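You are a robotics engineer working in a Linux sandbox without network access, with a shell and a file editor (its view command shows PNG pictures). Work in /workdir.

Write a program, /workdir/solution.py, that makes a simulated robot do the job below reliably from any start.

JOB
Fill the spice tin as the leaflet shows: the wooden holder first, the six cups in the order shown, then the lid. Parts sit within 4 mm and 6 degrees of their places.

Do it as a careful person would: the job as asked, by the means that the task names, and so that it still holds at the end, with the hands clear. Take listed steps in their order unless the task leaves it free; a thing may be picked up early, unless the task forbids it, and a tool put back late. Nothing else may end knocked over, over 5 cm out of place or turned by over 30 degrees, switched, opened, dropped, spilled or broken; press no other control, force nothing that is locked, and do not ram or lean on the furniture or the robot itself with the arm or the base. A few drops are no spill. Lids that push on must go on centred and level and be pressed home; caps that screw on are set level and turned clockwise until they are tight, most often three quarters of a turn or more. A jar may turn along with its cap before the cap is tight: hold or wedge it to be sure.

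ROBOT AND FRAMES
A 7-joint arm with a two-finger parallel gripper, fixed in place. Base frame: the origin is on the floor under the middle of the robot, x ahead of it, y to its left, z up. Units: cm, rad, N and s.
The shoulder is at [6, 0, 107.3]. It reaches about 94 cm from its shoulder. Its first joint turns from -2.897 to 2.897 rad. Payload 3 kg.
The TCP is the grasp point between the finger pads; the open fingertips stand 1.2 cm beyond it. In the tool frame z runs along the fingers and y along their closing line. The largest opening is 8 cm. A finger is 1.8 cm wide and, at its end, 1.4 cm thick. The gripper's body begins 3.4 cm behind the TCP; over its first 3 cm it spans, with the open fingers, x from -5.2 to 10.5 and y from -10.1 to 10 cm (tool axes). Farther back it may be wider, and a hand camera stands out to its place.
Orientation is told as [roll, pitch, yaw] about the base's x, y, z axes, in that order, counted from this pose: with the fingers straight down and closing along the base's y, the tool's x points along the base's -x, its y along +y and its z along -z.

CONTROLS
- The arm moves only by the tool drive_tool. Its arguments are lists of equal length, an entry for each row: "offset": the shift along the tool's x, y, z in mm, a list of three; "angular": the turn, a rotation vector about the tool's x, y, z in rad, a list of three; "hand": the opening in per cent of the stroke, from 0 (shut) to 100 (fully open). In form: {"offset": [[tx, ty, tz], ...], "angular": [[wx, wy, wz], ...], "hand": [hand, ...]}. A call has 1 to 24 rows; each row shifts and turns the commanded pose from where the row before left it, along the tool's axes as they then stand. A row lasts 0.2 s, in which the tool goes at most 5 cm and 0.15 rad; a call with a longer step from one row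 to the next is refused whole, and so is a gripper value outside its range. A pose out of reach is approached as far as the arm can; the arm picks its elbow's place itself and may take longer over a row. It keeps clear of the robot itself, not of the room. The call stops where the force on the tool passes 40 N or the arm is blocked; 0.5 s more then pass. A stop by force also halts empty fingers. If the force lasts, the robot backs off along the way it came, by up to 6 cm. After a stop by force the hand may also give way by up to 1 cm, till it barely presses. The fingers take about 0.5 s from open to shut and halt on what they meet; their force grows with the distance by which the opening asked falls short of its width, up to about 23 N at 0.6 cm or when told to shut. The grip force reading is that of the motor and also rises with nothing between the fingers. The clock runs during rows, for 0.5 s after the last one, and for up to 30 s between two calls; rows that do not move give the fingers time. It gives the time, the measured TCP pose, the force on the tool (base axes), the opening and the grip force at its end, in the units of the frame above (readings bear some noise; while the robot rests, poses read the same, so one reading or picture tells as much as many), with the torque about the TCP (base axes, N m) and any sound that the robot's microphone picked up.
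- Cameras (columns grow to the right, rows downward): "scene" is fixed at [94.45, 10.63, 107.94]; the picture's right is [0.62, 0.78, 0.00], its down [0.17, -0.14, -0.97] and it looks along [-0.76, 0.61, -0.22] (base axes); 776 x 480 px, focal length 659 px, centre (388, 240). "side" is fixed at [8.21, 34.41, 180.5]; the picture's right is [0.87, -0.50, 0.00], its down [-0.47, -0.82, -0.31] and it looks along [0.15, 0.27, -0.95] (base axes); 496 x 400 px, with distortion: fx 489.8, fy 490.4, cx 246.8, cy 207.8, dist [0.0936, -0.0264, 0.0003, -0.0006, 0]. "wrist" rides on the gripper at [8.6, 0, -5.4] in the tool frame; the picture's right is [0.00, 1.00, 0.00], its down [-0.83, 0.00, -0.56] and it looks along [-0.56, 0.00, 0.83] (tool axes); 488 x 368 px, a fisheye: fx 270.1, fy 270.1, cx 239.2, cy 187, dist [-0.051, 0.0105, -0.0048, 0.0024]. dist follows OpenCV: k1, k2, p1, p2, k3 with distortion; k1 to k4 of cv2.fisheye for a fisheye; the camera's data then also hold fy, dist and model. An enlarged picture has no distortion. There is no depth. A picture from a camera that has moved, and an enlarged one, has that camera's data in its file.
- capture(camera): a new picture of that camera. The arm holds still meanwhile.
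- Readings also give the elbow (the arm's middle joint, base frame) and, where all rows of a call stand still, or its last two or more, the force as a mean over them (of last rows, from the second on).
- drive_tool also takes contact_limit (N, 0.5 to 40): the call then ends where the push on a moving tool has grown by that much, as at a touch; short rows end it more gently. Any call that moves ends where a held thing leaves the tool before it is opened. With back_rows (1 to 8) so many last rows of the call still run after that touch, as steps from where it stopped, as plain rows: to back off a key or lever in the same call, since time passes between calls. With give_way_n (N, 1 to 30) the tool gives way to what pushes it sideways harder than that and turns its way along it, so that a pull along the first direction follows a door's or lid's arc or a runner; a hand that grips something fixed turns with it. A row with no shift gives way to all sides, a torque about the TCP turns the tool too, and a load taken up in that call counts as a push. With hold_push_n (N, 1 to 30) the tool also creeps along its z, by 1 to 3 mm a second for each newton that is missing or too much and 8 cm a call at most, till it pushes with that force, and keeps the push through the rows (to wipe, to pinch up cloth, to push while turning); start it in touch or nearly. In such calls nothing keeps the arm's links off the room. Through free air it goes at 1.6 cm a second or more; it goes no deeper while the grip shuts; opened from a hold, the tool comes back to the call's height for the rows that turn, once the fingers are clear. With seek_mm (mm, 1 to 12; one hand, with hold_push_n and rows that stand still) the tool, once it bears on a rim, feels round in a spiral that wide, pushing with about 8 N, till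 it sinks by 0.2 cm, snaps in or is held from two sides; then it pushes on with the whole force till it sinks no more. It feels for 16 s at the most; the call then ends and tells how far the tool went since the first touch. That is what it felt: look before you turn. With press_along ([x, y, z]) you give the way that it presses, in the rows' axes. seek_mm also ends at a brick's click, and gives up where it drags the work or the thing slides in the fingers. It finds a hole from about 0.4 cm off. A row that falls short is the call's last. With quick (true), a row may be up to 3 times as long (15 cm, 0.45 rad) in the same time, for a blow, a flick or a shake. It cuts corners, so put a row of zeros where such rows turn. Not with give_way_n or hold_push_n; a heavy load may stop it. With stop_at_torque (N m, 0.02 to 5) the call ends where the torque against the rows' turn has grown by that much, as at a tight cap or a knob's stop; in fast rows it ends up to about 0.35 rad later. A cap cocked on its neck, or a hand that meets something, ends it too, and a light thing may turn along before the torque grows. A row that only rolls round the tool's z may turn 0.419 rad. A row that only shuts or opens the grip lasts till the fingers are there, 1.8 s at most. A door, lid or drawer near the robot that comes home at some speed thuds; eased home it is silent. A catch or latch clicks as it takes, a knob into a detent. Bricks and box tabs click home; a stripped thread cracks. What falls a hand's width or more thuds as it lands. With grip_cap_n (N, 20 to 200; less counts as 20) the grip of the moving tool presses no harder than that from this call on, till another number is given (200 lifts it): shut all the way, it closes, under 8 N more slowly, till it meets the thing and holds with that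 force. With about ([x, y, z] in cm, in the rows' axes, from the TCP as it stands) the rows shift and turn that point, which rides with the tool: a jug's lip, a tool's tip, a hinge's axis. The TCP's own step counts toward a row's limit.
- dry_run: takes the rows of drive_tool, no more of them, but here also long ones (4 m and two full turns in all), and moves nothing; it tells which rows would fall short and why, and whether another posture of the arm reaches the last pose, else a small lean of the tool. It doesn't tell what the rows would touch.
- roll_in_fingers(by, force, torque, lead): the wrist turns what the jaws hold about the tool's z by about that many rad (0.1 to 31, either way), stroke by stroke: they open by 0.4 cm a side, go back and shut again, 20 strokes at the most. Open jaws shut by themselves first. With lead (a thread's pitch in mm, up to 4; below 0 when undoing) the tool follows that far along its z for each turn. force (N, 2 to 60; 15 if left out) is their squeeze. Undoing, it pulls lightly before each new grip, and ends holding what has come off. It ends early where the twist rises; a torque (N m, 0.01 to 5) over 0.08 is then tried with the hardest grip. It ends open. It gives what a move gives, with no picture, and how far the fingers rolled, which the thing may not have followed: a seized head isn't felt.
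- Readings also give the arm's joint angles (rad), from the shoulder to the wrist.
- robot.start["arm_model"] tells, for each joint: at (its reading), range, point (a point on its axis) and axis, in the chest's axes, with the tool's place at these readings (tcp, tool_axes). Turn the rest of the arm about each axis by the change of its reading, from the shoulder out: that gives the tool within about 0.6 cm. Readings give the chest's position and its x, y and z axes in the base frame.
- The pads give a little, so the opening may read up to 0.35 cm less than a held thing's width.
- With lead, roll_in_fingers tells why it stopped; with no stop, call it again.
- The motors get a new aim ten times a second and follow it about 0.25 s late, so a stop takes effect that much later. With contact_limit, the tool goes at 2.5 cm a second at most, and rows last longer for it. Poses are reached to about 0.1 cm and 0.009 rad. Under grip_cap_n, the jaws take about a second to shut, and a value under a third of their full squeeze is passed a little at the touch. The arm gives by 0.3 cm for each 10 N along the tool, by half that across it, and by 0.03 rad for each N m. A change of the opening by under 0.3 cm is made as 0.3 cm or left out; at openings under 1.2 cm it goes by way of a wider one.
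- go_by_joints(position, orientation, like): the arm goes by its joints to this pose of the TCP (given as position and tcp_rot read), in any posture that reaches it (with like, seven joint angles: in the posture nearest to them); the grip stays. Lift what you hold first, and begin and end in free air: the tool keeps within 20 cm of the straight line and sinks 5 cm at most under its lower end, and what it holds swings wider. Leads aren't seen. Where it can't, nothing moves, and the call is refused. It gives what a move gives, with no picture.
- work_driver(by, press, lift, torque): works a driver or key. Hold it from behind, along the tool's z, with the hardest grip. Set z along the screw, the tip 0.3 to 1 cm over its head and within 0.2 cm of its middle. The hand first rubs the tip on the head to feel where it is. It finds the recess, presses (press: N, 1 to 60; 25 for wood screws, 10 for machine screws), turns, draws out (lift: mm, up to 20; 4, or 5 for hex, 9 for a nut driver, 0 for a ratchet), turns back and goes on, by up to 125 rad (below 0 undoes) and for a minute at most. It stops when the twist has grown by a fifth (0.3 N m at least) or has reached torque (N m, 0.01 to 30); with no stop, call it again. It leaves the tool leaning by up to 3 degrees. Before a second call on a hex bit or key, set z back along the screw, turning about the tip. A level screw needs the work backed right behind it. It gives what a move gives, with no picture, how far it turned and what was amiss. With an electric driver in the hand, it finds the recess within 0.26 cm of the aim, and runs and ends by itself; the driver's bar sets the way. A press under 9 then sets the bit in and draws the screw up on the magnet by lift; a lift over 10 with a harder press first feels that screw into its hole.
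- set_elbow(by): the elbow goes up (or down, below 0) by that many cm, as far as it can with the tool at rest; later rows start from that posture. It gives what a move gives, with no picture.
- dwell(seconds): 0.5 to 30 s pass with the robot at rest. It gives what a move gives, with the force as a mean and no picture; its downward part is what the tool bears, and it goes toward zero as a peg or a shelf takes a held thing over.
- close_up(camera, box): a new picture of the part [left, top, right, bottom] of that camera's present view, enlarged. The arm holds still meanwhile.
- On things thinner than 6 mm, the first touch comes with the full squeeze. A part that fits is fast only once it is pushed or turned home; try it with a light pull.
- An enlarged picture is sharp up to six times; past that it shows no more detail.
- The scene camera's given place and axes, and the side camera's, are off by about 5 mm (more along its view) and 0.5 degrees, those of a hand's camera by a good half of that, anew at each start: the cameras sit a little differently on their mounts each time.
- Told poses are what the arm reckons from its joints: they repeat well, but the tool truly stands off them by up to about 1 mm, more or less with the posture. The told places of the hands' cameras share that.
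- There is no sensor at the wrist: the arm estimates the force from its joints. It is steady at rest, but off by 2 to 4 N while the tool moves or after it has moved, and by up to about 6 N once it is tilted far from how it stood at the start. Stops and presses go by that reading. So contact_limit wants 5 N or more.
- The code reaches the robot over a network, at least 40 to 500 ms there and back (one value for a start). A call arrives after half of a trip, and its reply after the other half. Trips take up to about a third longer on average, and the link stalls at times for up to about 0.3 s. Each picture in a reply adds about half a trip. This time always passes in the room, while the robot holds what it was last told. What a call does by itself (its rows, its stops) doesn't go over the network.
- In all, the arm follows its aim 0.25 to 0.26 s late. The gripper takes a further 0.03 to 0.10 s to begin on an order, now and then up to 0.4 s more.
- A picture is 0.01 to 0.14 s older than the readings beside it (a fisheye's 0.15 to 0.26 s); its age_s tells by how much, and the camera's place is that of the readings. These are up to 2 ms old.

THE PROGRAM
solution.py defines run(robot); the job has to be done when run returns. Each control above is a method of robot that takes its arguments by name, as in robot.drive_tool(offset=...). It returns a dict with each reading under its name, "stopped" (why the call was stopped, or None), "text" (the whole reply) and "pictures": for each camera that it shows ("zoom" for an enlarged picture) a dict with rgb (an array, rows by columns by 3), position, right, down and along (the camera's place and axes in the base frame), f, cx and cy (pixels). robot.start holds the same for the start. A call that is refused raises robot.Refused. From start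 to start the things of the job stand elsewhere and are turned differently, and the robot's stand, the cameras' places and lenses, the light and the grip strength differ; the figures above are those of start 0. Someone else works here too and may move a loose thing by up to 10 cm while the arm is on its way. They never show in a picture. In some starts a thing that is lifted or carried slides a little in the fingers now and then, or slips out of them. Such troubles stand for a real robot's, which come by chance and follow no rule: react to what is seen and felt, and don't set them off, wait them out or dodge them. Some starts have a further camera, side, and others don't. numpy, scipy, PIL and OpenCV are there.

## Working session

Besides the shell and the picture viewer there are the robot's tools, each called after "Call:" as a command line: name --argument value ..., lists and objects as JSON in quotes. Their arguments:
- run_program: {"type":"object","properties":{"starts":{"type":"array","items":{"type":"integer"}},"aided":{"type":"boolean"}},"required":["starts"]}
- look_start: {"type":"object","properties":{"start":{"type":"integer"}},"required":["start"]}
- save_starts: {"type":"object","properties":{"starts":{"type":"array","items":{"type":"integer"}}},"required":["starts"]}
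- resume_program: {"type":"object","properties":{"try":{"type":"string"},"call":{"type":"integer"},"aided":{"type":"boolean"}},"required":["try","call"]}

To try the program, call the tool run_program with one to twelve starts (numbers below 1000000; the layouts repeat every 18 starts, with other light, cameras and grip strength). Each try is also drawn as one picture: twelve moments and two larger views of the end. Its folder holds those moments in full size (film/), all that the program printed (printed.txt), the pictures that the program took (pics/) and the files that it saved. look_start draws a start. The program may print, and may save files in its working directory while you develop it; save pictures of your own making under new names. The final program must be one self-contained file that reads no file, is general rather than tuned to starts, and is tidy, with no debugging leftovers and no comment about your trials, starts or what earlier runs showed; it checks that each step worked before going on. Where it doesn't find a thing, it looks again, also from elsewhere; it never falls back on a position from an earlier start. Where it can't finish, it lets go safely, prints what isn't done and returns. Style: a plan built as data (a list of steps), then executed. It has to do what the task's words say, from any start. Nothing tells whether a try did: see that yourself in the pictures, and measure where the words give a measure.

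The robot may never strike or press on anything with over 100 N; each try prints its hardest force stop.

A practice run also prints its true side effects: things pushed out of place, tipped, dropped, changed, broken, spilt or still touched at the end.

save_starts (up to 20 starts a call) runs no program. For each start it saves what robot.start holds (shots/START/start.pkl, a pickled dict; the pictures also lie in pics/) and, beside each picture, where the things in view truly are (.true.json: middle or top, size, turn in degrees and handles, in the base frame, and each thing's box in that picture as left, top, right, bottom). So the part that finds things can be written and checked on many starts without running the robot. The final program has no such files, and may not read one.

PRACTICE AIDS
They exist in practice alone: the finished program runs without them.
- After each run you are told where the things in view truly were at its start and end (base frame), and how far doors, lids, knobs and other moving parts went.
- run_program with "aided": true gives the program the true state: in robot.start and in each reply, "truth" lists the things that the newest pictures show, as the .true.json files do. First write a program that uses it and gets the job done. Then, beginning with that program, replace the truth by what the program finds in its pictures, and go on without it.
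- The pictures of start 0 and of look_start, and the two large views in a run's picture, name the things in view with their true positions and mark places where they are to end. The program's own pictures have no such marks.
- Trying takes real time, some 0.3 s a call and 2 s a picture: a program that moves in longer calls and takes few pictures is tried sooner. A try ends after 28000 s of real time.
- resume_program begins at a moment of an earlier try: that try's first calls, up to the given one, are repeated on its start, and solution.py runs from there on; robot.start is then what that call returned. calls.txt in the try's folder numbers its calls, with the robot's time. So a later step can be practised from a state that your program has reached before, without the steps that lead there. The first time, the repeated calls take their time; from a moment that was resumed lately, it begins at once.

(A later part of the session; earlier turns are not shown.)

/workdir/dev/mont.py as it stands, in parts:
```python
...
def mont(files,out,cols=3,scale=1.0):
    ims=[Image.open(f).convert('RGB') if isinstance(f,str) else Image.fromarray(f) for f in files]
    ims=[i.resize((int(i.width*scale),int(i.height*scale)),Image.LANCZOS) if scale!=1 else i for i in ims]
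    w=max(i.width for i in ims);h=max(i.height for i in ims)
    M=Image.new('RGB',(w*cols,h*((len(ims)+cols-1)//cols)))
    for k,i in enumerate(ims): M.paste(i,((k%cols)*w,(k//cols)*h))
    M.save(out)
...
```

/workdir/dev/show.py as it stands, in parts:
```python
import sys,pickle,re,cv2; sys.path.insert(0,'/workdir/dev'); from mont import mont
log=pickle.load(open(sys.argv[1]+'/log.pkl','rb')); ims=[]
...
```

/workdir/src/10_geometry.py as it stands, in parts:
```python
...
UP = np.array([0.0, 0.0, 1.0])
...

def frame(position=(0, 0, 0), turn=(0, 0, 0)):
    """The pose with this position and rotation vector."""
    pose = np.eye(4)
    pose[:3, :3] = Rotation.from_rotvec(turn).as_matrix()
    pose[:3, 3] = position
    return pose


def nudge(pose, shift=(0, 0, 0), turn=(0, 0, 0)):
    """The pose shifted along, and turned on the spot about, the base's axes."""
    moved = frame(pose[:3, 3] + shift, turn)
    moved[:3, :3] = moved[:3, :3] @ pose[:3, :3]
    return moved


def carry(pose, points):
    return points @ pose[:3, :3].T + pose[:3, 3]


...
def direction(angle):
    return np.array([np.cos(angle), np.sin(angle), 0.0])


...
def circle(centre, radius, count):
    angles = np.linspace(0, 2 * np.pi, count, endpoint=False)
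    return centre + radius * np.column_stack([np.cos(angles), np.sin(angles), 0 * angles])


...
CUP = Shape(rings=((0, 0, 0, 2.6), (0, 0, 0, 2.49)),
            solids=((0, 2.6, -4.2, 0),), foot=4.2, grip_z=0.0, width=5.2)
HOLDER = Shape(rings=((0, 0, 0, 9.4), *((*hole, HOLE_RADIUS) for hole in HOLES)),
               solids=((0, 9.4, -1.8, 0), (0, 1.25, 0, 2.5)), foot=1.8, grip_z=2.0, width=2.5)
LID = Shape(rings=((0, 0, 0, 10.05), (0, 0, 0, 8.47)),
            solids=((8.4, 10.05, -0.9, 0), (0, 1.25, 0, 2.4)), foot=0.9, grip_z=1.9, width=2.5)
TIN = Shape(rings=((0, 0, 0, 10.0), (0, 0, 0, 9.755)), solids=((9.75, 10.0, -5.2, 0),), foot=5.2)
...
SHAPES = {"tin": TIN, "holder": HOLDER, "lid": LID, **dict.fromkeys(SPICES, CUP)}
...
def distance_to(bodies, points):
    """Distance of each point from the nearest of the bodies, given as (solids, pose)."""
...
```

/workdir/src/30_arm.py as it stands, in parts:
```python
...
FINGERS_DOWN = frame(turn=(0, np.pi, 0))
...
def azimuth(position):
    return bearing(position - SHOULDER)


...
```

Call:
run_program --starts '[8,2,13,0,11,16]' --aided true

```text
start 8: the program ran to its end; ended at 79 s after 44 calls; force stops 0; side effects: none; picture: runs/005_start8/film.png
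truly, at the start (base frame, cm): spice tin middle [70.1, 41.5, 76.6], turned -48.0 degrees; wooden cup holder middle [54.1, 69.5, 76.1], turned -100.0 degrees; turmeric cup middle [76.2, 6.1, 76.1], turned 66.0 degrees; chilli cup middle [39.0, 55.9, 76.1], turned 15.0 degrees; fennel cup middle [68.9, 19.6, 76.1], turned 28.0 degrees; cumin cup middle [51.8, 32.7, 76.1], turned 139.0 degrees; mustard cup middle [61.2, 24.3, 76.1], turned 4.0 degrees; salt cup middle [42.6, 42.1, 76.1], turned 34.0 degrees; spice tin lid middle [89.2, 26.4, 75.6], turned -137.0 degrees
truly, at the end (base frame, cm): spice tin middle [70.1, 41.5, 76.6], turned -48.0 degrees; wooden cup holder middle [54.1, 69.5, 76.1], turned -100.0 degrees; turmeric cup middle [76.2, 6.1, 76.1], turned 66.0 degrees; chilli cup middle [39.0, 55.9, 76.1], turned 15.0 degrees; fennel cup middle [68.9, 19.6, 76.1], turned 28.0 degrees; cumin cup middle [51.8, 32.7, 76.1], turned 139.0 degrees; mustard cup middle [61.2, 24.3, 76.1], turned 4.0 degrees; salt cup middle [42.6, 42.1, 76.1], turned 34.0 degrees; spice tin lid middle [89.2, 26.4, 75.6], turned -137.0 degrees; leaflet middle [95.2, 55.0, 87.3], turned -42.0 degrees; idli plate middle [107.8, 9.5, 75.2], turned 140.0 degrees; idli plate middle [94.8, -4.2, 75.2], turned 155.0 degrees
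True None err [-0.024  0.06  -0.013] [ 0.    -0.003 -0.001] -25.63 [-0.182, -0.204, 0.195, 2.248, 0.04, 1.211, -0.033]
True None err [-0.017 -0.014 -0.042] [-0.004  0.004  0.001] -25.63 [0.103, -0.218, 0.443, 2.241, 0.098, 1.223, -0.08]
True None err [-0.017 -0.046  0.008] [-0.002 -0.003 -0.001] -25.63 [0.389, -0.264, 0.688, 2.246, 0.169, 1.223, -0.141]
True None err [ 0.021 -0.098 -0.   ] [-0.    -0.002 -0.001] -23.6 [0.279, 0.236, 0.583, 2.171, -0.183, 0.78, 0.126]
True None err [-0.001 -0.016 -0.032] [ 0.    -0.004 -0.001] -23.24 [0.307, 0.424, 0.483, 2.154, 0.237, 0.681, 1.213]
True None err [ 0.025 -0.012 -0.018] [0.005 0.002 0.   ] -29.84 [0.353, 0.33, 0.431, 2.367, -0.557, 0.204, 0.419]
True None err [0.007 0.021 0.002] [-0.003 -0.001 -0.001] -23.24 [0.26, 0.497, 0.698, 2.096, -0.874, 0.923, -0.812]
True None err [-0.001  0.042 -0.   ] [0.002 0.006 0.005] -24.21 [-0.183, 0.693, 1.054, 2.138, -0.862, 0.819, -2.531]
True None err [-0.04   0.092 -0.022] [-0.003  0.001  0.002] -4.24 [0.456, 1.164, 0.834, 1.148, -1.079, 0.695, -2.672]
True None err [0.036 0.006 0.04 ] [ 0.002 -0.002 -0.002] -0.71 [0.649, 1.045, 0.688, 0.855, -0.595, 1.393, 0.19]
True None err [-0.012  0.    -0.052] [0.001 0.003 0.003] -12.39 [-0.141, 0.946, 0.855, 1.604, -1.201, 0.552, -2.445]
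True None err [ 0.008  0.03  -0.05 ] [0.    0.    0.003] -8.77 [0.089, 0.67, 0.632, 1.496, -0.421, 1.114, 0.232]
True None err [ 0.013 -0.029 -0.004] [ 0.003 -0.004  0.003] -1.48 [-0.077, 1.255, 0.785, 0.901, -0.958, 0.754, -2.801]
True None err [-0.027 -0.03  -0.01 ] [-0.005 -0.002  0.   ] 0.25 [0.086, 1.105, 0.579, 0.684, -0.511, 1.443, 0.134]

start 2: the program ran to its end; ended at 83 s after 44 calls; force stops 0; side effects: none; picture: runs/005_start2/film.png
truly, at the start (base frame, cm): spice tin middle [25.0, 74.7, 76.6], turned -177.0 degrees; wooden cup holder middle [-1.0, 67.9, 76.1], turned -169.0 degrees; turmeric cup middle [38.9, 55.4, 76.1], turned 172.0 degrees; chilli cup middle [-8.7, 51.7, 76.1], turned -57.0 degrees; fennel cup middle [47.9, 56.1, 76.1], turned 96.0 degrees; cumin cup middle [18.1, 55.8, 76.1], turned 124.0 degrees; mustard cup middle [29.4, 54.8, 76.1], turned 8.0 degrees; salt cup middle [9.4, 51.2, 76.1], turned 163.0 degrees; spice tin lid middle [50.8, 72.2, 75.6], turned -180.0 degrees
truly, at the end (base frame, cm): spice tin middle [25.0, 74.7, 76.6], turned -177.0 degrees; wooden cup holder middle [-1.0, 67.9, 76.1], turned -169.0 degrees; turmeric cup middle [38.9, 55.4, 76.1], turned 172.0 degrees; chilli cup middle [-8.7, 51.7, 76.1], turned -57.0 degrees; fennel cup middle [47.9, 56.1, 76.1], turned 96.0 degrees; cumin cup middle [18.1, 55.8, 76.1], turned 124.0 degrees; mustard cup middle [29.4, 54.8, 76.1], turned 8.0 degrees; salt cup middle [9.4, 51.2, 76.1], turned 163.0 degrees; spice tin lid middle [50.8, 72.2, 75.6], turned -180.0 degrees; idli plate middle [75.0, 59.0, 75.2], turned -160.0 degrees; idli plate middle [74.5, 78.0, 75.2], turned -175.0 degrees
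True None err [-0.036  0.021 -0.004] [-0.004  0.001 -0.001] -25.63 [0.878, -0.199, -0.101, 2.244, -0.016, 1.215, 0.014]
True None err [ 0.053 -0.016  0.047] [-0.002 -0.001  0.001] -25.63 [1.115, -0.206, 0.195, 2.25, 0.042, 1.211, -0.033]
True None err [0.049 0.043 0.036] [ 0.002 -0.001 -0.001] -25.63 [1.403, -0.223, 0.443, 2.25, 0.094, 1.215, -0.079]
True None err [-0.012 -0.029  0.05 ] [-0.001 -0.002  0.003] -28.01 [1.194, 0.087, 0.311, 2.334, -0.038, 0.724, 0.03]
True None err [ 0.002 -0.09   0.054] [-0.004 -0.003 -0.002] -27.67 [1.218, 0.286, 0.218, 2.306, 0.473, 0.66, 1.031]
True None err [ 0.026 -0.013 -0.05 ] [ 0.001  0.002 -0.003] -34.3 [1.197, 0.208, 0.253, 2.536, -0.307, 0.11, 0.232]
True None err [0.036 0.036 0.003] [-0.001 -0.001 -0.002] -27.67 [1.115, 0.319, 0.459, 2.274, -0.733, 0.773, -0.866]
True None err [-0.049  0.015 -0.   ] [-0.002 -0.002 -0.002] -28.69 [0.611, 0.401, 0.857, 2.33, -0.541, 0.613, -2.723]
True None err [-0.005 -0.041 -0.003] [-0.     0.002 -0.004] -20.48 [1.038, 0.616, 0.597, 1.96, -1.033, 0.267, -2.4]
True None err [ 0.02   0.017 -0.04 ] [-0.    -0.004 -0.002] -16.74 [1.384, 0.34, 0.312, 1.899, -0.129, 0.918, 0.084]
True None err [-0.001 -0.002  0.022] [-0.002  0.003  0.004] -11.67 [0.84, 0.813, 0.539, 1.606, -0.838, 0.398, -2.611]
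True None err [-0.019 -0.056 -0.03 ] [-0.003  0.005 -0.003] -8.06 [1.216, 0.606, 0.133, 1.463, -0.082, 1.084, 0.04]
True None err [ 0.044 -0.03  -0.021] [-0.004  0.001 -0.   ] -3.79 [0.693, 1.049, 0.494, 1.147, -0.672, 0.572, -2.815]
True None err [-0.038  0.031 -0.03 ] [ 0.002  0.002 -0.003] -0.26 [0.953, 0.995, 0.138, 0.792, -0.119, 1.363, 0.037]

start 13: the program ran to its end; ended at 93 s after 44 calls; force stops 0; side effects: none; picture: runs/005_start13/film.png
truly, at the start (base frame, cm): spice tin middle [54.2, 28.4, 76.6], turned -131.0 degrees; wooden cup holder middle [37.8, 44.6, 76.1], turned 48.0 degrees; turmeric cup middle [53.3, -0.8, 76.1], turned -59.0 degrees; chilli cup middle [21.5, 40.3, 76.1], turned -140.0 degrees; fennel cup middle [63.6, 0.0, 76.1], turned 142.0 degrees; cumin cup middle [35.2, 13.3, 76.1], turned -66.0 degrees; mustard cup middle [45.4, 10.2, 76.1], turned 143.0 degrees; salt cup middle [27.0, 30.2, 76.1], turned 29.0 degrees; spice tin lid middle [75.1, 13.4, 75.6], turned 113.0 degrees
truly, at the end (base frame, cm): spice tin middle [54.2, 28.4, 76.6], turned -131.0 degrees; wooden cup holder middle [37.8, 44.6, 76.1], turned 48.0 degrees; turmeric cup middle [53.3, -0.8, 76.1], turned -59.0 degrees; chilli cup middle [21.5, 40.3, 76.1], turned -140.0 degrees; fennel cup middle [63.6, 0.0, 76.1], turned 142.0 degrees; cumin cup middle [35.2, 13.3, 76.1], turned -66.0 degrees; mustard cup middle [45.4, 10.2, 76.1], turned 143.0 degrees; salt cup middle [27.0, 30.2, 76.1], turned 29.0 degrees; spice tin lid middle [75.1, 13.4, 75.6], turned 113.0 degrees; idli plate middle [93.7, -4.6, 75.2], turned 140.0 degrees; idli plate middle [80.6, -18.4, 75.2], turned 155.0 degrees; leaflet middle [73.8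, 50.1, 87.3], turned -46.0 degrees
True None err [ 0.026 -0.043 -0.027] [-0.     0.001  0.   ] -25.63 [0.105, -0.201, -0.115, 2.246, -0.023, 1.215, 0.017]
True None err [ 0.026 -0.007  0.033] [ 0.002  0.002 -0.002] -25.63 [0.367, -0.201, 0.159, 2.246, 0.03, 1.215, -0.026]
True None err [ 0.062  0.003 -0.003] [-0.004 -0.     0.002] -25.63 [0.632, -0.222, 0.424, 2.246, 0.094, 1.22, -0.077]
True None err [ 0.011  0.05  -0.03 ] [-0.     0.002  0.002] -31.95 [0.059, -0.021, -0.075, 2.466, -0.003, 0.7, 0.007]
True None err [ 0.043 -0.018 -0.027] [-0.001  0.003 -0.002] -31.63 [0.007, 0.195, -0.089, 2.424, 0.618, 0.667, 0.915]
True None err [-0.012  0.    -0.038] [-0.001 -0.002  0.002] -38.29 [-0.04, 0.119, 0.019, 2.676, -0.019, 0.045, 0.016]
True None err [-0.049  0.014 -0.007] [ 0.001  0.001 -0.002] -31.63 [-0.096, 0.201, 0.145, 2.421, -0.634, 0.672, -0.909]
True None err [ 0.028 -0.042  0.02 ] [ 0.002 -0.    -0.002] -32.69 [-0.506, 0.19, 0.466, 2.489, -0.176, 0.489, -2.976]
True None err [-0.014 -0.055 -0.03 ] [-0.003 -0.001 -0.005] -33.92 [0.506, 0.257, 0.279, 2.412, -1.121, -0.021, -2.213]
True None err [-0.071  0.047 -0.05 ] [0.002 0.002 0.002] -29.89 [0.632, -0.037, 0.319, 2.393, 0.014, 0.785, -0.009]
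True None err [ 0.018 -0.026 -0.001] [0.002 0.001 0.005] -32.76 [0.229, 0.267, 0.162, 2.414, -0.888, -0.047, -2.402]
True None err [-0.009  0.036  0.04 ] [-0.004  0.002 -0.002] -28.76 [0.478, -0.003, 0.054, 2.356, 0.003, 0.791, -0.005]
True None err [ 0.092 -0.063  0.027] [-0.    -0.001 -0.002] -18.35 [-0.124, 0.576, 0.284, 1.929, -0.572, 0.185, -2.717]
True None err [-0.114  0.062 -0.02 ] [0.003 0.003 0.002] -14.65 [0.394, 0.401, -0.223, 1.798, 0.101, 0.956, -0.063]

start 0: the program ran to its end; ended at 86 s after 45 calls; force stops 0; side effects: none; picture: runs/005_start0/film.png
truly, at the start (base frame, cm): spice tin middle [20.7, 72.6, 76.6], turned 180.0 degrees; wooden cup holder middle [-6.2, 70.4, 76.1], turned -167.0 degrees; turmeric cup middle [26.2, 54.2, 76.1], turned -119.0 degrees; chilli cup middle [-4.6, 50.6, 76.1], turned -162.0 degrees; fennel cup middle [49.0, 56.6, 76.1], turned -144.0 degrees; cumin cup middle [-12.6, 52.3, 76.1], turned -83.0 degrees; mustard cup middle [38.7, 59.1, 76.1], turned -15.0 degrees; salt cup middle [12.6, 57.4, 76.1], turned 114.0 degrees; spice tin lid middle [44.4, 77.1, 75.6], turned 82.0 degrees
truly, at the end (base frame, cm): spice tin middle [20.7, 72.6, 76.6], turned 180.0 degrees; wooden cup holder middle [-6.2, 70.4, 76.1], turned -167.0 degrees; turmeric cup middle [26.2, 54.2, 76.1], turned -119.0 degrees; chilli cup middle [-4.6, 50.6, 76.1], turned -162.0 degrees; fennel cup middle [49.0, 56.6, 76.1], turned -144.0 degrees; cumin cup middle [-12.6, 52.3, 76.1], turned -83.0 degrees; mustard cup middle [38.7, 59.1, 76.1], turned -15.0 degrees; salt cup middle [12.6, 57.4, 76.1], turned 114.0 degrees; spice tin lid middle [44.4, 77.1, 75.6], turned 82.0 degrees; idli plate middle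 [69.5, 78.0, 75.2], turned -175.0 degrees; idli plate middle [70.0, 59.0, 75.2], turned -160.0 degrees; leaflet middle [14.5, 102.6, 87.3], turned -8.0 degrees
True None err [0.013 0.01  0.022] [-0.005  0.002 -0.001] -25.63 [1.484, -0.246, -0.625, 2.244, -0.138, 1.223, 0.115]
True None err [ 0.017 -0.026  0.032] [ 0.002  0.004 -0.002] -25.63 [1.73, -0.209, -0.339, 2.244, -0.072, 1.22, 0.058]
True None err [0.074 0.015 0.029] [ 0.002  0.002 -0.002] -25.63 [2.044, -0.201, -0.115, 2.246, -0.024, 1.216, 0.017]
True None err [ 0.046 -0.072 -0.04 ] [-0.004  0.003 -0.005] -27.63 [1.925, 0.093, -0.15, 2.318, 0.026, 0.737, -0.026]
True None err [-0.035 -0.052 -0.013] [-0.002  0.006  0.001] -27.29 [1.881, 0.298, -0.173, 2.272, 0.63, 0.728, 0.929]
True None err [ 0.057 -0.015 -0.07 ] [0. 0. 0.] -33.91 [1.813, 0.204, -0.03, 2.536, 0.037, 0.101, -0.028]
True None err [-0.011  0.009 -0.004] [-0.001  0.001 -0.001] -27.29 [1.812, 0.293, 0.035, 2.276, -0.569, 0.707, -0.97]
True None err [-0.076 -0.033  0.06 ] [-0.     0.003  0.001] -28.3 [1.3, 0.293, 0.457, 2.34, -0.25, 0.546, -2.922]
True None err [-0.004  0.021  0.021] [ 0.004 -0.005 -0.001] -17.29 [1.454, 0.595, 0.264, 1.895, -0.497, 0.195, -2.782]
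True None err [ 0.019 -0.063  0.05 ] [-0.005  0.002  0.   ] -13.6 [2.018, 0.44, -0.314, 1.756, 0.166, 0.974, -0.105]
True None err [-0.039 -0.08   0.059] [ 0.    -0.001 -0.004] -14.67 [1.175, 0.648, 0.188, 1.794, -0.361, 0.222, -2.885]
True None err [-0.056  0.031  0.   ] [ 0.004  0.002 -0.003] -11.02 [1.761, 0.55, -0.468, 1.623, 0.272, 1.037, -0.161]
True None err [0.051 0.027 0.028] [-0.002 -0.001  0.004] -2.63 [1.04, 1.033, 0.108, 1.077, -0.15, 0.538, -3.067]
True None err [-0.021 -0.003  0.05 ] [ 0.003 -0.002  0.001] 0.29 [1.22, 1.065, -0.281, 0.684, 0.244, 1.414, -0.065]

start 11: the program ran to its end; ended at 92 s after 44 calls; force stops 0; side effects: none; picture: runs/005_start11/film.png
truly, at the start (base frame, cm): spice tin middle [17.1, 56.0, 76.6], turned -172.0 degrees; wooden cup holder middle [-7.8, 59.8, 76.1], turned 14.0 degrees; turmeric cup middle [43.9, 43.1, 76.1], turned -33.0 degrees; chilli cup middle [-14.0, 42.2, 76.1], turned -82.0 degrees; fennel cup middle [33.6, 43.0, 76.1], turned -52.0 degrees; cumin cup middle [14.8, 35.8, 76.1], turned 18.0 degrees; mustard cup middle [23.7, 39.0, 76.1], turned 168.0 degrees; salt cup middle [5.1, 40.4, 76.1], turned 86.0 degrees; spice tin lid middle [43.3, 63.6, 75.6], turned -172.0 degrees
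truly, at the end (base frame, cm): spice tin middle [17.1, 56.0, 76.6], turned -172.0 degrees; wooden cup holder middle [-7.8, 59.8, 76.1], turned 14.0 degrees; turmeric cup middle [43.9, 43.1, 76.1], turned -33.0 degrees; chilli cup middle [-14.0, 42.2, 76.1], turned -82.0 degrees; fennel cup middle [33.6, 43.0, 76.1], turned -52.0 degrees; cumin cup middle [14.8, 35.8, 76.1], turned 18.0 degrees; mustard cup middle [23.7, 39.0, 76.1], turned 168.0 degrees; salt cup middle [5.1, 40.4, 76.1], turned 86.0 degrees; spice tin lid middle [43.3, 63.6, 75.6], turned -172.0 degrees; idli plate middle [69.5, 63.0, 75.2], turned -175.0 degrees; idli plate middle [70.0, 44.0, 75.2], turned -160.0 degrees
True None err [ 0.032  0.041 -0.026] [ 0.002 -0.    -0.001] -25.63 [0.963, -0.202, -0.131, 2.246, -0.028, 1.215, 0.024]
True None err [0.023 0.009 0.013] [0.002 0.004 0.005] -25.63 [1.258, -0.197, 0.112, 2.243, 0.019, 1.22, -0.012]
True None err [ 0.076  0.016 -0.031] [-0.002 -0.001  0.   ] -25.63 [1.538, -0.216, 0.365, 2.248, 0.08, 1.215, -0.066]
True None err [-0.004  0.05   0.01 ] [ 0.     0.002 -0.002] -28.23 [1.004, 0.079, -0.002, 2.339, 0.002, 0.728, -0.002]
True None err [0.001 0.022 0.064] [-0.001  0.001  0.002] -27.88 [1.026, 0.283, -0.093, 2.295, 0.599, 0.705, 0.951]
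True None err [-0.022  0.011 -0.014] [-0.001  0.002  0.003] -34.51 [0.953, 0.195, 0.04, 2.552, -0.049, 0.096, 0.04]
True None err [-0.046  0.042 -0.038] [0.004 0.002 0.001] -27.88 [0.911, 0.283, 0.157, 2.295, -0.623, 0.714, -0.929]
True None err [-0.035 -0.085 -0.04 ] [-0.    -0.003 -0.   ] -28.9 [0.44, 0.293, 0.539, 2.354, -0.286, 0.555, -2.896]
True None err [ 0.005 -0.065 -0.043] [ 0.001 -0.001 -0.003] -27.35 [1.251, 0.412, 0.438, 2.215, -0.988, 0.098, -2.363]
True None err [-0.04  0.01 -0.05] [-0.    -0.002 -0.002] -23.48 [1.548, 0.145, 0.255, 2.168, -0.049, 0.833, 0.033]
True None err [ 0.09  -0.012 -0.042] [-0.003 -0.001 -0.003] -31.62 [1.014, 0.291, 0.225, 2.37, -0.922, -0.01, -2.381]
True None err [-0.064  0.016  0.   ] [ 0.003 -0.003 -0.006] -27.65 [1.258, 0.026, 0.119, 2.32, -0.009, 0.792, 0.002]
True None err [ 0.027 -0.039  0.049] [-0.001  0.001 -0.003] -15.02 [0.716, 0.663, 0.318, 1.787, -0.585, 0.253, -2.73]
True None err [-0.044  0.054  0.06 ] [ 0.     0.003 -0.002] -11.36 [1.201, 0.499, -0.188, 1.642, 0.105, 1.012, -0.063]

start 16: the program ran to its end; ended at 79 s after 45 calls; force stops 0; side effects: none; picture: runs/005_start16/film.png
truly, at the start (base frame, cm): spice tin middle [8.9, 73.3, 76.6], turned -179.0 degrees; wooden cup holder middle [-16.8, 73.6, 76.1], turned 138.0 degrees; turmeric cup middle [20.4, 55.7, 76.1], turned 50.0 degrees; chilli cup middle [-14.1, 53.3, 76.1], turned 59.0 degrees; fennel cup middle [30.0, 51.9, 76.1], turned -132.0 degrees; cumin cup middle [-5.7, 53.3, 76.1], turned 76.0 degrees; mustard cup middle [2.6, 55.1, 76.1], turned 161.0 degrees; salt cup middle [-23.9, 52.6, 76.1], turned -108.0 degrees; spice tin lid middle [33.4, 71.5, 75.6], turned -179.0 degrees
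truly, at the end (base frame, cm): spice tin middle [8.9, 73.3, 76.6], turned -179.0 degrees; wooden cup holder middle [-16.8, 73.6, 76.1], turned 138.0 degrees; turmeric cup middle [20.4, 55.7, 76.1], turned 50.0 degrees; chilli cup middle [-14.1, 53.3, 76.1], turned 59.0 degrees; fennel cup middle [30.0, 51.9, 76.1], turned -132.0 degrees; cumin cup middle [-5.7, 53.3, 76.1], turned 76.0 degrees; mustard cup middle [2.6, 55.1, 76.1], turned 161.0 degrees; salt cup middle [-23.9, 52.6, 76.1], turned -108.0 degrees; spice tin lid middle [33.4, 71.5, 75.6], turned -179.0 degrees; idli plate middle [60.0, 59.0, 75.2], turned -160.0 degrees; idli plate middle [59.5, 78.0, 75.2], turned -175.0 degrees
True None err [-0.018  0.032 -0.022] [-0.003 -0.003  0.005] -25.63 [0.881, -0.201, 0.094, 2.248, 0.023, 1.211, -0.012]
True None err [ 0.012  0.048 -0.049] [0.001 0.002 0.   ] -25.63 [1.171, -0.211, 0.342, 2.244, 0.07, 1.22, -0.056]
True None err [0.081 0.043 0.05 ] [ 0.004 -0.001  0.003] -25.63 [2.519, -0.222, -0.41, 2.25, -0.093, 1.215, 0.08]
True None err [ 0.01   0.002 -0.02 ] [ 0.004  0.002 -0.005] -24.8 [2.295, 0.192, -0.513, 2.213, 0.131, 0.766, -0.098]
True None err [-0.027  0.026  0.022] [ 0.001 -0.001  0.001] -24.44 [2.225, 0.415, -0.522, 2.15, 0.775, 0.843, 0.859]
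True None err [-0.017  0.008 -0.016] [ 0.004 -0.    -0.002] -31.05 [2.051, 0.274, -0.223, 2.431, 0.267, 0.147, -0.201]
True None err [-0.031  0.037  0.01 ] [ 0.002 -0.004  0.003] -24.44 [2.056, 0.36, -0.204, 2.19, -0.431, 0.696, -1.075]
True None err [-0.071 -0.002  0.01 ] [ 0.002  0.004 -0.   ] -25.43 [1.525, 0.335, 0.253, 2.243, -0.147, 0.576, -2.998]
True None err [-0.025 -0.009 -0.014] [ 0.004 -0.001 -0.001] -11.7 [1.681, 0.723, 0.199, 1.656, -0.332, 0.286, -2.922]
True None err [-0.03   0.059  0.01 ] [-0.002  0.002 -0.002] -8.09 [2.044, 0.609, -0.22, 1.468, 0.143, 1.08, -0.079]
True None err [-0.002 -0.07  -0.001] [ 0.     0.001 -0.004] -15.39 [1.288, 0.635, 0.232, 1.82, -0.445, 0.218, -2.824]
True None err [-0.053  0.055  0.02 ] [ 0.002 -0.004  0.   ] -11.73 [1.822, 0.501, -0.34, 1.665, 0.188, 1.005, -0.11]
True None err [-0.019 -0.013  0.047] [ 0.     0.003 -0.001] -12.18 [1.025, 0.71, 0.183, 1.681, -0.326, 0.269, -2.92]
True None err [-0.099  0.084 -0.01 ] [ 0.002 -0.002  0.001] -8.56 [1.555, 0.63, -0.447, 1.489, 0.29, 1.087, -0.157]
```

```bash
cd /workdir; python3 - <<'E'
import sys,pickle; sys.path.insert(0,'dev'); from mont import mont
ims=[]
for s in (8,13,0,11):
    log=pickle.load(open(f'runs/005_start{s}/log.pkl','rb'))
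    ims+=[l['pic']['rgb'] for l in log if l['tag']=='survey']
mont(ims,'/tmp/a.png',3,1)
E
```

```text
(no output)
```

View /tmp/a.png

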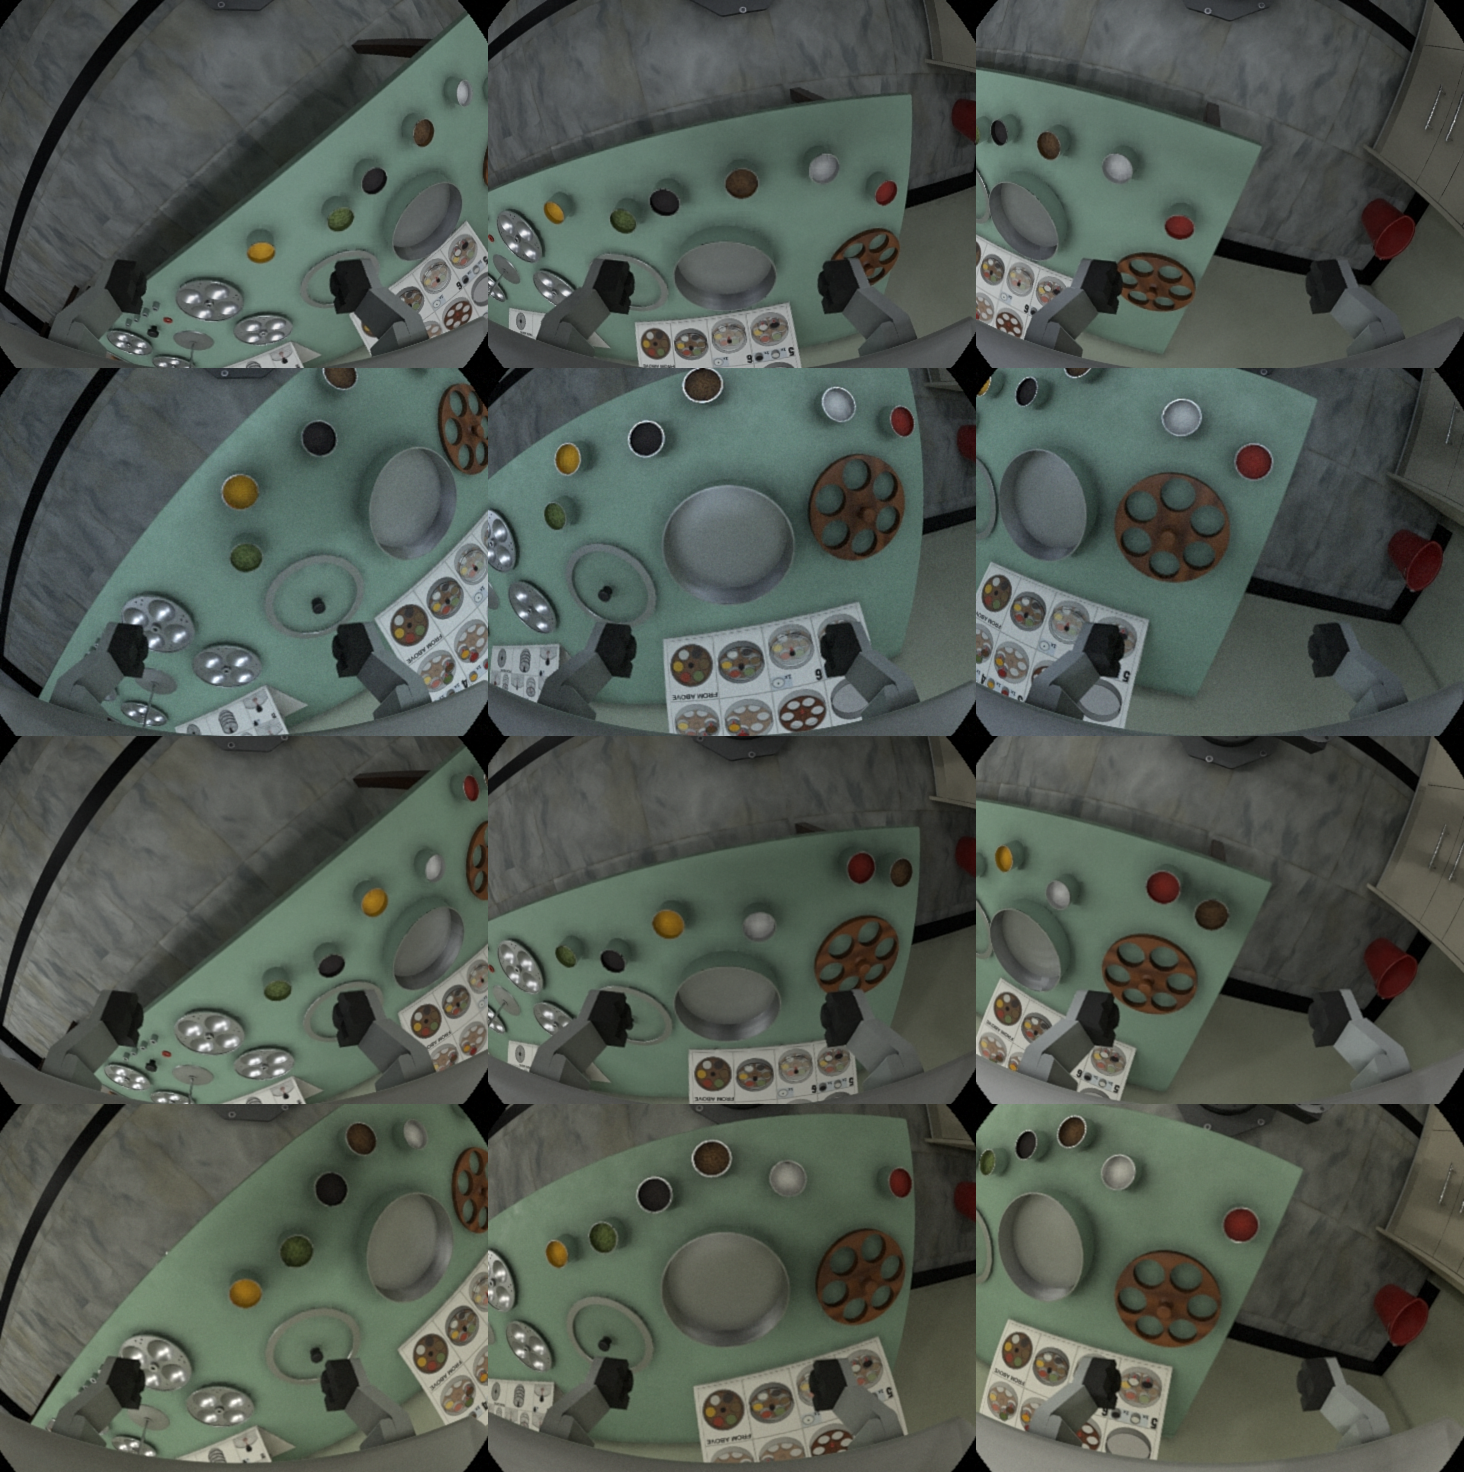

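```bash
cd /workdir; cat > src/20_vision.py <<'E'

# ---------------------------------------------------------------- pictures

def edge_field(image, blur):
    """Edge direction (as a doubled angle) at every pixel, of length 0 (flat) to 1 (clear)."""
    image = cv2.GaussianBlur(image, (0, 0), blur)
    slope = cv2.Sobel(image, -1, 1, 0) + 1j * cv2.Sobel(image, -1, 0, 1)
    power = (np.abs(slope) ** 2).sum(-1)
    grain = np.median(power[power > 0]) if power.any() else 1.0
    field = (slope ** 2).sum(-1) / (power + 6 * grain + 60)
    return np.dstack([field.real, field.imag]).astype(np.float32)


def read_at(image, pixels):
    """Values of an image at any array of pixel positions; zero outside of it."""
    flat = pixels.reshape(-1, 2).astype(np.float32)
    padded = np.resize(flat, (-(-len(flat) // 1000), 1000, 2))
    values = cv2.remap(image, padded, None, cv2.INTER_LINEAR)
    return values.reshape(-1, image.shape[2])[:len(flat)].reshape(*pixels.shape[:-1], -1)


class View:
    """A picture with its camera, and with what stands in the way of that camera."""

    def __init__(self, picture, mount=np.zeros(6), tool=None, opening=0.0):
        self.picture, self.tool, self.opening = picture, tool, opening
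        self.image = picture["rgb"].astype(np.float32)
        told = np.column_stack([picture[axis] for axis in ("right", "down", "along")])
        self.position = picture["position"] + told @ mount[:3]
        self.axes = (Rotation.from_matrix(told) * Rotation.from_rotvec(mount[3:])).as_matrix()
        self.smooth = cv2.GaussianBlur(self.image, (0, 0), 0.8)
        self.field = edge_field(self.image, 0.9)

    def project(self, points):
        lens = self.picture
        x, y, z = np.moveaxis((points - self.position) @ self.axes, -1, 0)
        if lens.get("model") == "fisheye":
            across = np.hypot(x, y) + 1e-9
            angle = np.arctan2(across, z)
            scale = angle * np.polyval([*lens["dist"][::-1], 1], np.minimum(angle, 1.3) ** 2) / across
        else:
            scale = 1 / np.maximum(z, 1e-3)
            if lens.get("model") == "radial":
                spread = np.minimum((x * x + y * y) * scale ** 2, 1)
                scale = scale * np.polyval([lens["dist"][1], lens["dist"][0], 1], spread)
        return np.stack([lens["f"] * x * scale + lens["cx"] - 0.5,
                         lens.get("fy", lens["f"]) * y * scale + lens["cy"] - 0.5], -1)

    def sees(self, points, bodies=()):
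        """Which points lie in the picture, hidden by neither the hand nor the bodies."""
        pixels = self.project(points)
        size = np.array(self.image.shape[1::-1])
        seen = np.all((pixels > 4) & (pixels < size - 5), -1)
        if self.picture.get("model") == "fisheye":
            seen &= np.linalg.norm(pixels - size / 2, axis=-1) < 0.56 * size[0]
        rays = self.position - points
        if self.tool is not None:
            eye, ahead = (self.position - self.tool[:3, 3]) @ self.tool[:3, :3], -rays @ self.tool[:3, :3]
            for depth in (1.0, 0.3, -0.5, -1.3, -2.1, -3.3):
                share = (depth - eye[2]) / np.maximum(ahead[..., 2], 1e-6)
                x, y = eye[0] + share * ahead[..., 0], np.abs(eye[1] + share * ahead[..., 1])
                finger = np.abs(y - self.opening / 2 - finger_thickness(depth) / 2)
                finger = (np.abs(x) < 1.4) & (finger < finger_thickness(depth) / 2 + 0.2)
                seen &= ~((share < 1) & (finger | ((depth < -3) & (x < 2.6))))
        if len(bodies):
            rays = rays / np.linalg.norm(rays, axis=-1, keepdims=True)
            along = points[..., None, :] + rays[..., None, :] * np.arange(0.1, 14, 0.25)[:, None]
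            seen &= distance_to(bodies, along).min(-1) > 0.12
        return seen

    def colour_at(self, points):
        return np.log(read_at(self.smooth, self.project(points)) + 4)

    def table_colour(self):
        """The colour of the green table top, or None if too little of it shows."""
        colours = np.log(self.smooth[::3, ::3].reshape(-1, 3) + 4)
        green = colours[(colours @ [-1, 2, -1] > 0.27) & (colours @ [-1, 1, 0] > 0.13)
                        & (colours @ [0, 1, -1] < 0.45)]
        return np.median(green, 0) if len(green) > 0.05 * len(colours) else None


def finger_thickness(depth):
    """How thick a finger is at this depth along the tool's z."""
    return np.interp(depth, [-2.1, -0.3, 1.2], [2.7, 1.75, 1.45])


# ---------------------------------------------------------------- measuring a part

def outline(shape, spacing):
    """Points along a shape's edges, and the edges' directions there."""
    points, tangents = [], []
    for x, y, z, radius in shape.rings:
        spokes = circle(np.zeros(3), 1.0, int(2 * np.pi * radius / spacing))
        points.append([x, y, z] + radius * spokes)
        tangents.append(np.cross(UP, spokes))
    return np.vstack(points), np.vstack(tangents)


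def image_normals(view, points, tangents):
    along = view.project(points + 0.01 * tangents) - view.project(points)
    along /= np.linalg.norm(along, axis=-1, keepdims=True) + 1e-12
    return np.stack([along[..., 1], -along[..., 0]], -1)


def edge_match(field, pixels, normals):
    """How well the edge field agrees with edges of these normals at these pixels."""
    doubled = np.stack([normals[..., 0] ** 2 - normals[..., 1] ** 2, 2 * normals.prod(-1)], -1)
    return (read_at(field, pixels) * doubled).sum(-1)


def search_pose(view, points, tangents, pose, spread):
    """Poses within the spread whose edges fall best on the picture's, by narrowing samples."""
    random = np.random.default_rng(0)
    world = carry(pose, points)
    normals = image_normals(view, world, tangents @ pose[:3, :3].T)
    arms = world - pose[:3, 3]
    moves = [np.tile(axis, (len(arms), 1)) for axis in np.eye(3)] + [np.cross(axis, arms) for axis in np.eye(3)]
    rates = [((view.project(world + 0.01 * move) - view.project(world)) * normals).sum(-1) / 0.01 for move in moves]
    pixels_per_unit = np.sqrt(np.mean(np.square(rates), 1)) + 1e-6
    best, reach = np.zeros((1, 6)), np.array(spread, float)
    blur = max(1.5, (reach * pixels_per_unit).max() / 6)
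    while True:
        trials = np.repeat(best, 2400 // len(best), 0)
        trials = np.vstack([best, trials + random.uniform(-1, 1, trials.shape) * reach])
        trials = np.clip(trials, -1.2 * np.array(spread), 1.2 * np.array(spread))
        turned = arms @ Rotation.from_rotvec(trials[:, 3:]).as_matrix().transpose(0, 2, 1)
        pixels = view.project(turned + pose[:3, 3] + trials[:, None, :3])
        score = edge_match(cv2.GaussianBlur(view.field, (0, 0), blur), pixels, normals).mean(-1)
        best = trials[np.argsort(-score)[:24]]
        if blur < 0.8:
            return nudge(pose, best[0, :3], best[0, 3:])
        reach = np.minimum(reach, 1.6 * blur / pixels_per_unit)
        blur /= 2


def nearest_edges(view, pixels, normals, window):
    """Where the picture's edge lies along each normal, and how clear it is (0 to 1)."""
    offsets = np.arange(-window - 1, window + 1.01, 0.25)
    profiles = read_at(view.smooth, pixels[:, None] + offsets[:, None] * normals[:, None])
    contrast = np.linalg.norm(profiles[:, 6:] - profiles[:, :-6], axis=-1)
    offsets = offsets[4:-4]
    before, here, after = contrast[:, :-2], contrast[:, 1:-1], contrast[:, 2:]
    peaks = np.where((here >= before) & (here > after), np.sqrt(here), 0)
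    pick = np.arange(len(pixels)), (peaks / (1 + (offsets / window) ** 2)).argmax(1)
    fine = 0.5 * (before - after)[pick] / np.minimum((before + after - 2 * here)[pick], -1e-6)
    found = pixels + (offsets[pick[1]] + 0.25 * np.clip(fine, -1, 1))[:, None] * normals
    return found, np.where(peaks[pick] > 0, np.clip(edge_match(view.field, found, normals), 0, 1), 0)


def fit(view, shape, guess, spread, bodies=()):
    """The pose near the guess that lays the shape's edges on the picture's.

    The spread bounds the shift along and the turn about the base's axes. Returns the pose and
    the share of its visible edges that the picture confirms.
    """
    spread = np.maximum(spread, 1e-4)
    points, tangents = outline(shape, 0.12 if shape.radius < 5 else 0.3)
    seen = view.sees(carry(guess, points), bodies)
    if seen.mean() < 0.12:
        return guess, 0.0
    few = np.flatnonzero(seen)[::max(1, seen.sum() // 110)]
    start = search_pose(view, points[few], tangents[few], guess, spread)
    change = np.r_[start[:3, 3] - guess[:3, 3],
                   Rotation.from_matrix(start[:3, :3] @ guess[:3, :3].T).as_rotvec()]
    seen = view.sees(carry(start, points), bodies)
    if seen.mean() < 0.12:
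        return guess, 0.0
    points, tangents = points[seen], tangents[seen]

    def placed(change):
        return nudge(guess, change[:3], change[3:])

    def misses(change):
        return ((view.project(carry(placed(change), points)) - edges) * normals).sum(-1)

    for window in (2.5, 2.0, 1.5, 1.5):
        world = carry(placed(change), points)
        normals = image_normals(view, world, tangents @ placed(change)[:3, :3].T)
        edges, clear = nearest_edges(view, view.project(world), normals, window)
        for _ in range(3):
            weights = clear / (1 + (misses(change) / (0.35 * window)) ** 2)
            change = least_squares(lambda c: np.r_[np.sqrt(weights) * misses(c), 2 * c / spread],
                                   change, x_scale=spread, method="lm", max_nfev=30).x
    return placed(change), float(np.mean((np.abs(misses(change)) < 0.9) & (clear > 0.25)))


# ---------------------------------------------------------------- finding parts

def ring_candidates(view, shape, height, centre, span):
    """Places on a level plane where the picture shows circles of the shape's size, best first."""
    pitch = 0.125 if shape.radius < 5 else 0.2
    steps = np.arange(-span - shape.radius, span + shape.radius, pitch)
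    grid = np.stack(np.broadcast_arrays(centre[0] + steps, centre[1] + steps[:, None], height), -1)
    seen = cv2.resize(view.sees(grid[::3, ::3]).astype(np.float32), grid.shape[1::-1]) > 0.99
    top_view = read_at(view.image, view.project(grid)) * seen[..., None]
    field = edge_field(top_view, 1.1) * cv2.erode(seen.astype(np.float32), np.ones((7, 7)))[..., None]
    half = int(shape.radius / pitch) + 5
    y, x = np.mgrid[-half:half + 1, -half:half + 1] * pitch
    radii = [ring[3] for ring in shape.rings if ring[:2] == (0, 0)]
    band = sum(np.exp(-0.5 * ((np.hypot(x, y) - radius) / (1.1 * pitch)) ** 2) for radius in radii)
    band, angle = band / band.sum(), 2 * np.arctan2(y, x)

    def gather(layer, kernel):
        return cv2.filter2D(layer.astype(np.float32), -1, kernel, borderType=cv2.BORDER_CONSTANT)

    score = gather(field[..., 0], band * np.cos(angle)) + gather(field[..., 1], band * np.sin(angle))
    score /= np.maximum(gather(seen, band), 0.6)
    peaks = (score == cv2.dilate(score, np.ones((15, 15)))) & (score > 0.15)
    return sorted(zip(score[peaks], grid[peaks]), key=lambda peak: -peak[0])[:20]

E
cat > dev/lib.py <<'E'
import sys,pickle,glob,json,time
sys.path.insert(0,'/workdir/dev'); from mont import mont
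for f in sorted(glob.glob('/workdir/src/[0-9]*.py')): exec(compile(open(f).read(),f,'exec'))
np.set_printoptions(precision=3,suppress=True,linewidth=200)
def short(n): return {'spice tin':'tin','wooden cup holder':'holder','spice tin lid':'lid'}.get(n,n.replace(' cup',''))
def true_poses(truth):
    return {short(t['name']):frame([*t['centre'][:2],t['foot_top_z'][0]+SHAPES[short(t['name'])].foot],np.radians(t['yaw'])*UP) for t in truth or [] if short(t['name']) in SHAPES}
def overlay(view,items,scale=2,bodies=()):
    im=cv2.resize(view.picture['rgb'],None,fx=scale,fy=scale,interpolation=cv2.INTER_CUBIC)
    for shape,pose in items:
        P=carry(pose,outline(shape,.25 if shape.radius<5 else .5)[0]); s=view.sees(P,bodies)
        for u,k in zip((view.project(P)+.5)*scale-.5,s): cv2.circle(im,(int(round(u[0])),int(round(u[1]))),1,(255,0,255) if k else (0,160,255),-1)
    return im
E
cat > dev/c1.py <<'E'
exec(open('dev/lib.py').read())
import collections
C=collections.defaultdict(list); S=collections.defaultdict(list); FP=collections.defaultdict(list)
views=[]
for f in glob.glob('runs/005*/log.pkl'):
    for l in pickle.load(open(f,'rb')):
        if l['cam']=='wrist': views.append((View(l['pic'],tool=l['tool'],opening=l['opening']),true_poses(l['truth']),l['tag']))
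for i in range(18):
    s=pickle.load(open(f'shots/{i}/start.pkl','rb'))
    views.append((View(s['pictures']['wrist'],tool=frame(s['position'])@FINGERS_DOWN,opening=8),true_poses(json.load(open(f'shots/{i}/pics/000_wrist.true.json'))['things']),'start'))
t0=time.time()
for v,T,tag in views:
    tc=v.table_colour()
    if tc is None: print('no table',tag); continue
    C['table'].append([tc[0]-tc[1],tc[2]-tc[1],tc[1]])
    for n,P in T.items():
        sh=SHAPES[n]
        if v.sees(circle(P[:3,3],sh.radius,30)).mean()<.7: continue
        pts={'tin':circle(P[:3,3],6,40),'lid':circle(P[:3,3],9.25,40),'holder':circle(P[:3,3],2.6,40)}.get(n,np.vstack([circle(P[:3,3],r,14) for r in (.7,1.4,1.9)]))
        c=np.median(v.colour_at(pts[v.sees(pts)]),0)-tc; C[n].append([c[0]-c[1],c[2]-c[1],c[1]])
    if tag=='survey':
        for k,sh in (('cup',CUP),('tin',TIN),('lid',LID),('holder',HOLDER)):
            cand=ring_candidates(v,sh,74+sh.foot,v.position+22*direction(azimuth(v.position)),50)
            for n,P in T.items():
                if SHAPES[n] is sh and v.sees(circle(P[:3,3],sh.radius,30)).mean()>.7:
                    m=[s for s,p in cand if np.linalg.norm(p-P[:3,3])<1.5]; S[n].append(m[0] if m else 0)
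            FP[k].append(max([s for s,p in cand if all(np.linalg.norm((p-P[:3,3])[:2])>(1.5 if SHAPES[n] is sh or n!='holder' or sh is not CUP else 10) for n,P in T.items() if SHAPES[n] is sh or sh is CUP)]+[0]))
print(time.time()-t0)
for n,c in C.items(): c=np.array(c); print(n,len(c),np.median(c,0),c.std(0),c.min(0),c.max(0))
for n,c in S.items(): print(n,np.sort(c).round(2))
for n,c in FP.items(): print('FP',n,np.sort(c).round(2))
E
python3 dev/c1.py
```

```text
8.817644357681274
table 102 [-0.211 -0.129  4.746] [0.032 0.043 0.099] [-0.265 -0.213  4.463] [-0.158 -0.061  4.959]
tin 50 [ 0.15   0.103 -0.195] [0.008 0.028 0.197] [ 0.132  0.051 -0.565] [0.168 0.158 0.363]
turmeric 48 [ 0.472 -1.003 -0.183] [0.028 0.071 0.099] [ 0.329 -1.152 -0.454] [ 0.493 -0.83  -0.074]
fennel 48 [ 0.04  -0.345 -0.485] [0.011 0.037 0.117] [ 0.008 -0.462 -0.829] [ 0.064 -0.287 -0.32 ]
mustard 47 [ 0.219  0.13  -1.186] [0.019 0.019 0.148] [ 0.13  0.05 -1.72] [ 0.252  0.147 -1.02 ]
lid 46 [ 0.145  0.065 -0.006] [0.021 0.037 0.172] [ 0.065  0.027 -0.136] [0.17  0.148 0.452]
holder 42 [ 0.556 -0.225 -0.862] [0.047 0.071 0.079] [ 0.375 -0.321 -1.031] [ 0.603  0.017 -0.728]
chilli 38 [ 1.09  -0.004 -1.227] [0.104 0.023 0.16 ] [ 0.518 -0.082 -1.846] [ 1.27   0.028 -0.773]
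cumin 47 [ 0.413 -0.167 -0.89 ] [0.018 0.033 0.149] [ 0.356 -0.271 -1.443] [ 0.468 -0.121 -0.738]
salt 35 [0.166 0.114 0.084] [0.011 0.015 0.133] [ 0.11   0.059 -0.439] [0.178 0.13  0.21 ]
turmeric [0.79 0.81 0.81 0.85 0.86 0.88 0.88 0.88 0.89 0.89 0.9  0.9  0.9  0.91]
fennel [0.69 0.7  0.7  0.71 0.72 0.73 0.75 0.76 0.76 0.78 0.79 0.79]
mustard [0.66 0.66 0.7  0.72 0.8  0.81 0.82 0.83 0.85 0.85 0.86 0.88 0.88 0.89 0.89 0.89 0.92]
tin [0.41 0.45 0.49 0.5  0.5  0.51 0.53 0.54 0.54 0.56 0.6  0.6  0.66 0.66 0.67 0.68 0.69 0.69]
lid [0.   0.   0.   0.36 0.43 0.46 0.55]
chilli [0.75 0.77 0.77 0.78 0.83 0.83 0.85 0.86 0.86 0.86 0.87 0.9  0.92]
cumin [0.7  0.75 0.78 0.79 0.8  0.81 0.81 0.82 0.83 0.84 0.85 0.85 0.86 0.86 0.89]
salt [0.45 0.52 0.52 0.54 0.56 0.59 0.63 0.68 0.68 0.69 0.7  0.72 0.75 0.78 0.78 0.79]
holder [0.   0.73 0.74 0.75 0.77 0.8  0.83 0.83 0.83 0.83 0.84]
FP cup [0.48 0.53 0.54 0.54 0.55 0.56 0.56 0.57 0.57 0.59 0.59 0.6  0.6  0.62 0.63 0.65 0.68 0.69]
FP tin [0.4  0.43 0.45 0.45 0.46 0.46 0.47 0.47 0.49 0.5  0.51 0.52 0.53 0.54 0.54 0.55 0.57 0.68]
FP lid [0.41 0.43 0.43 0.47 0.47 0.48 0.49 0.5  0.53 0.53 0.54 0.54 0.56 0.57 0.58 0.59 0.59 0.62]
FP holder [0.41 0.42 0.46 0.48 0.49 0.5  0.51 0.52 0.52 0.53 0.54 0.55 0.57 0.58 0.62 0.68 0.75 0.79]
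```

```bash
cd /workdir; cat > dev/c2.py <<'E'
exec(open('dev/lib.py').read())
ims=[]
for s,i in ((8,0),(13,1),(0,1)):
    l=pickle.load(open(f'runs/005_start{s}/log.pkl','rb'))[i]; v=View(l['pic'],tool=l['tool'],opening=l['opening'])
    for sh in (CUP,LID):
        cand=ring_candidates(v,sh,74+sh.foot,v.position+22*direction(azimuth(v.position)),50)
        im=overlay(v,[(sh,frame(p)) for s,p in cand[:9 if sh is CUP else 3]],1.5)
        for sc,p in cand[:9 if sh is CUP else 3]: cv2.putText(im,'%.2f'%sc,tuple((v.project(p)*1.5).astype(int)),0,.5,(255,255,0),1)
        ims.append(im)
mont(ims,'/tmp/a.png',2,1)
E
python3 dev/c2.py
```

```text
(no output)
```

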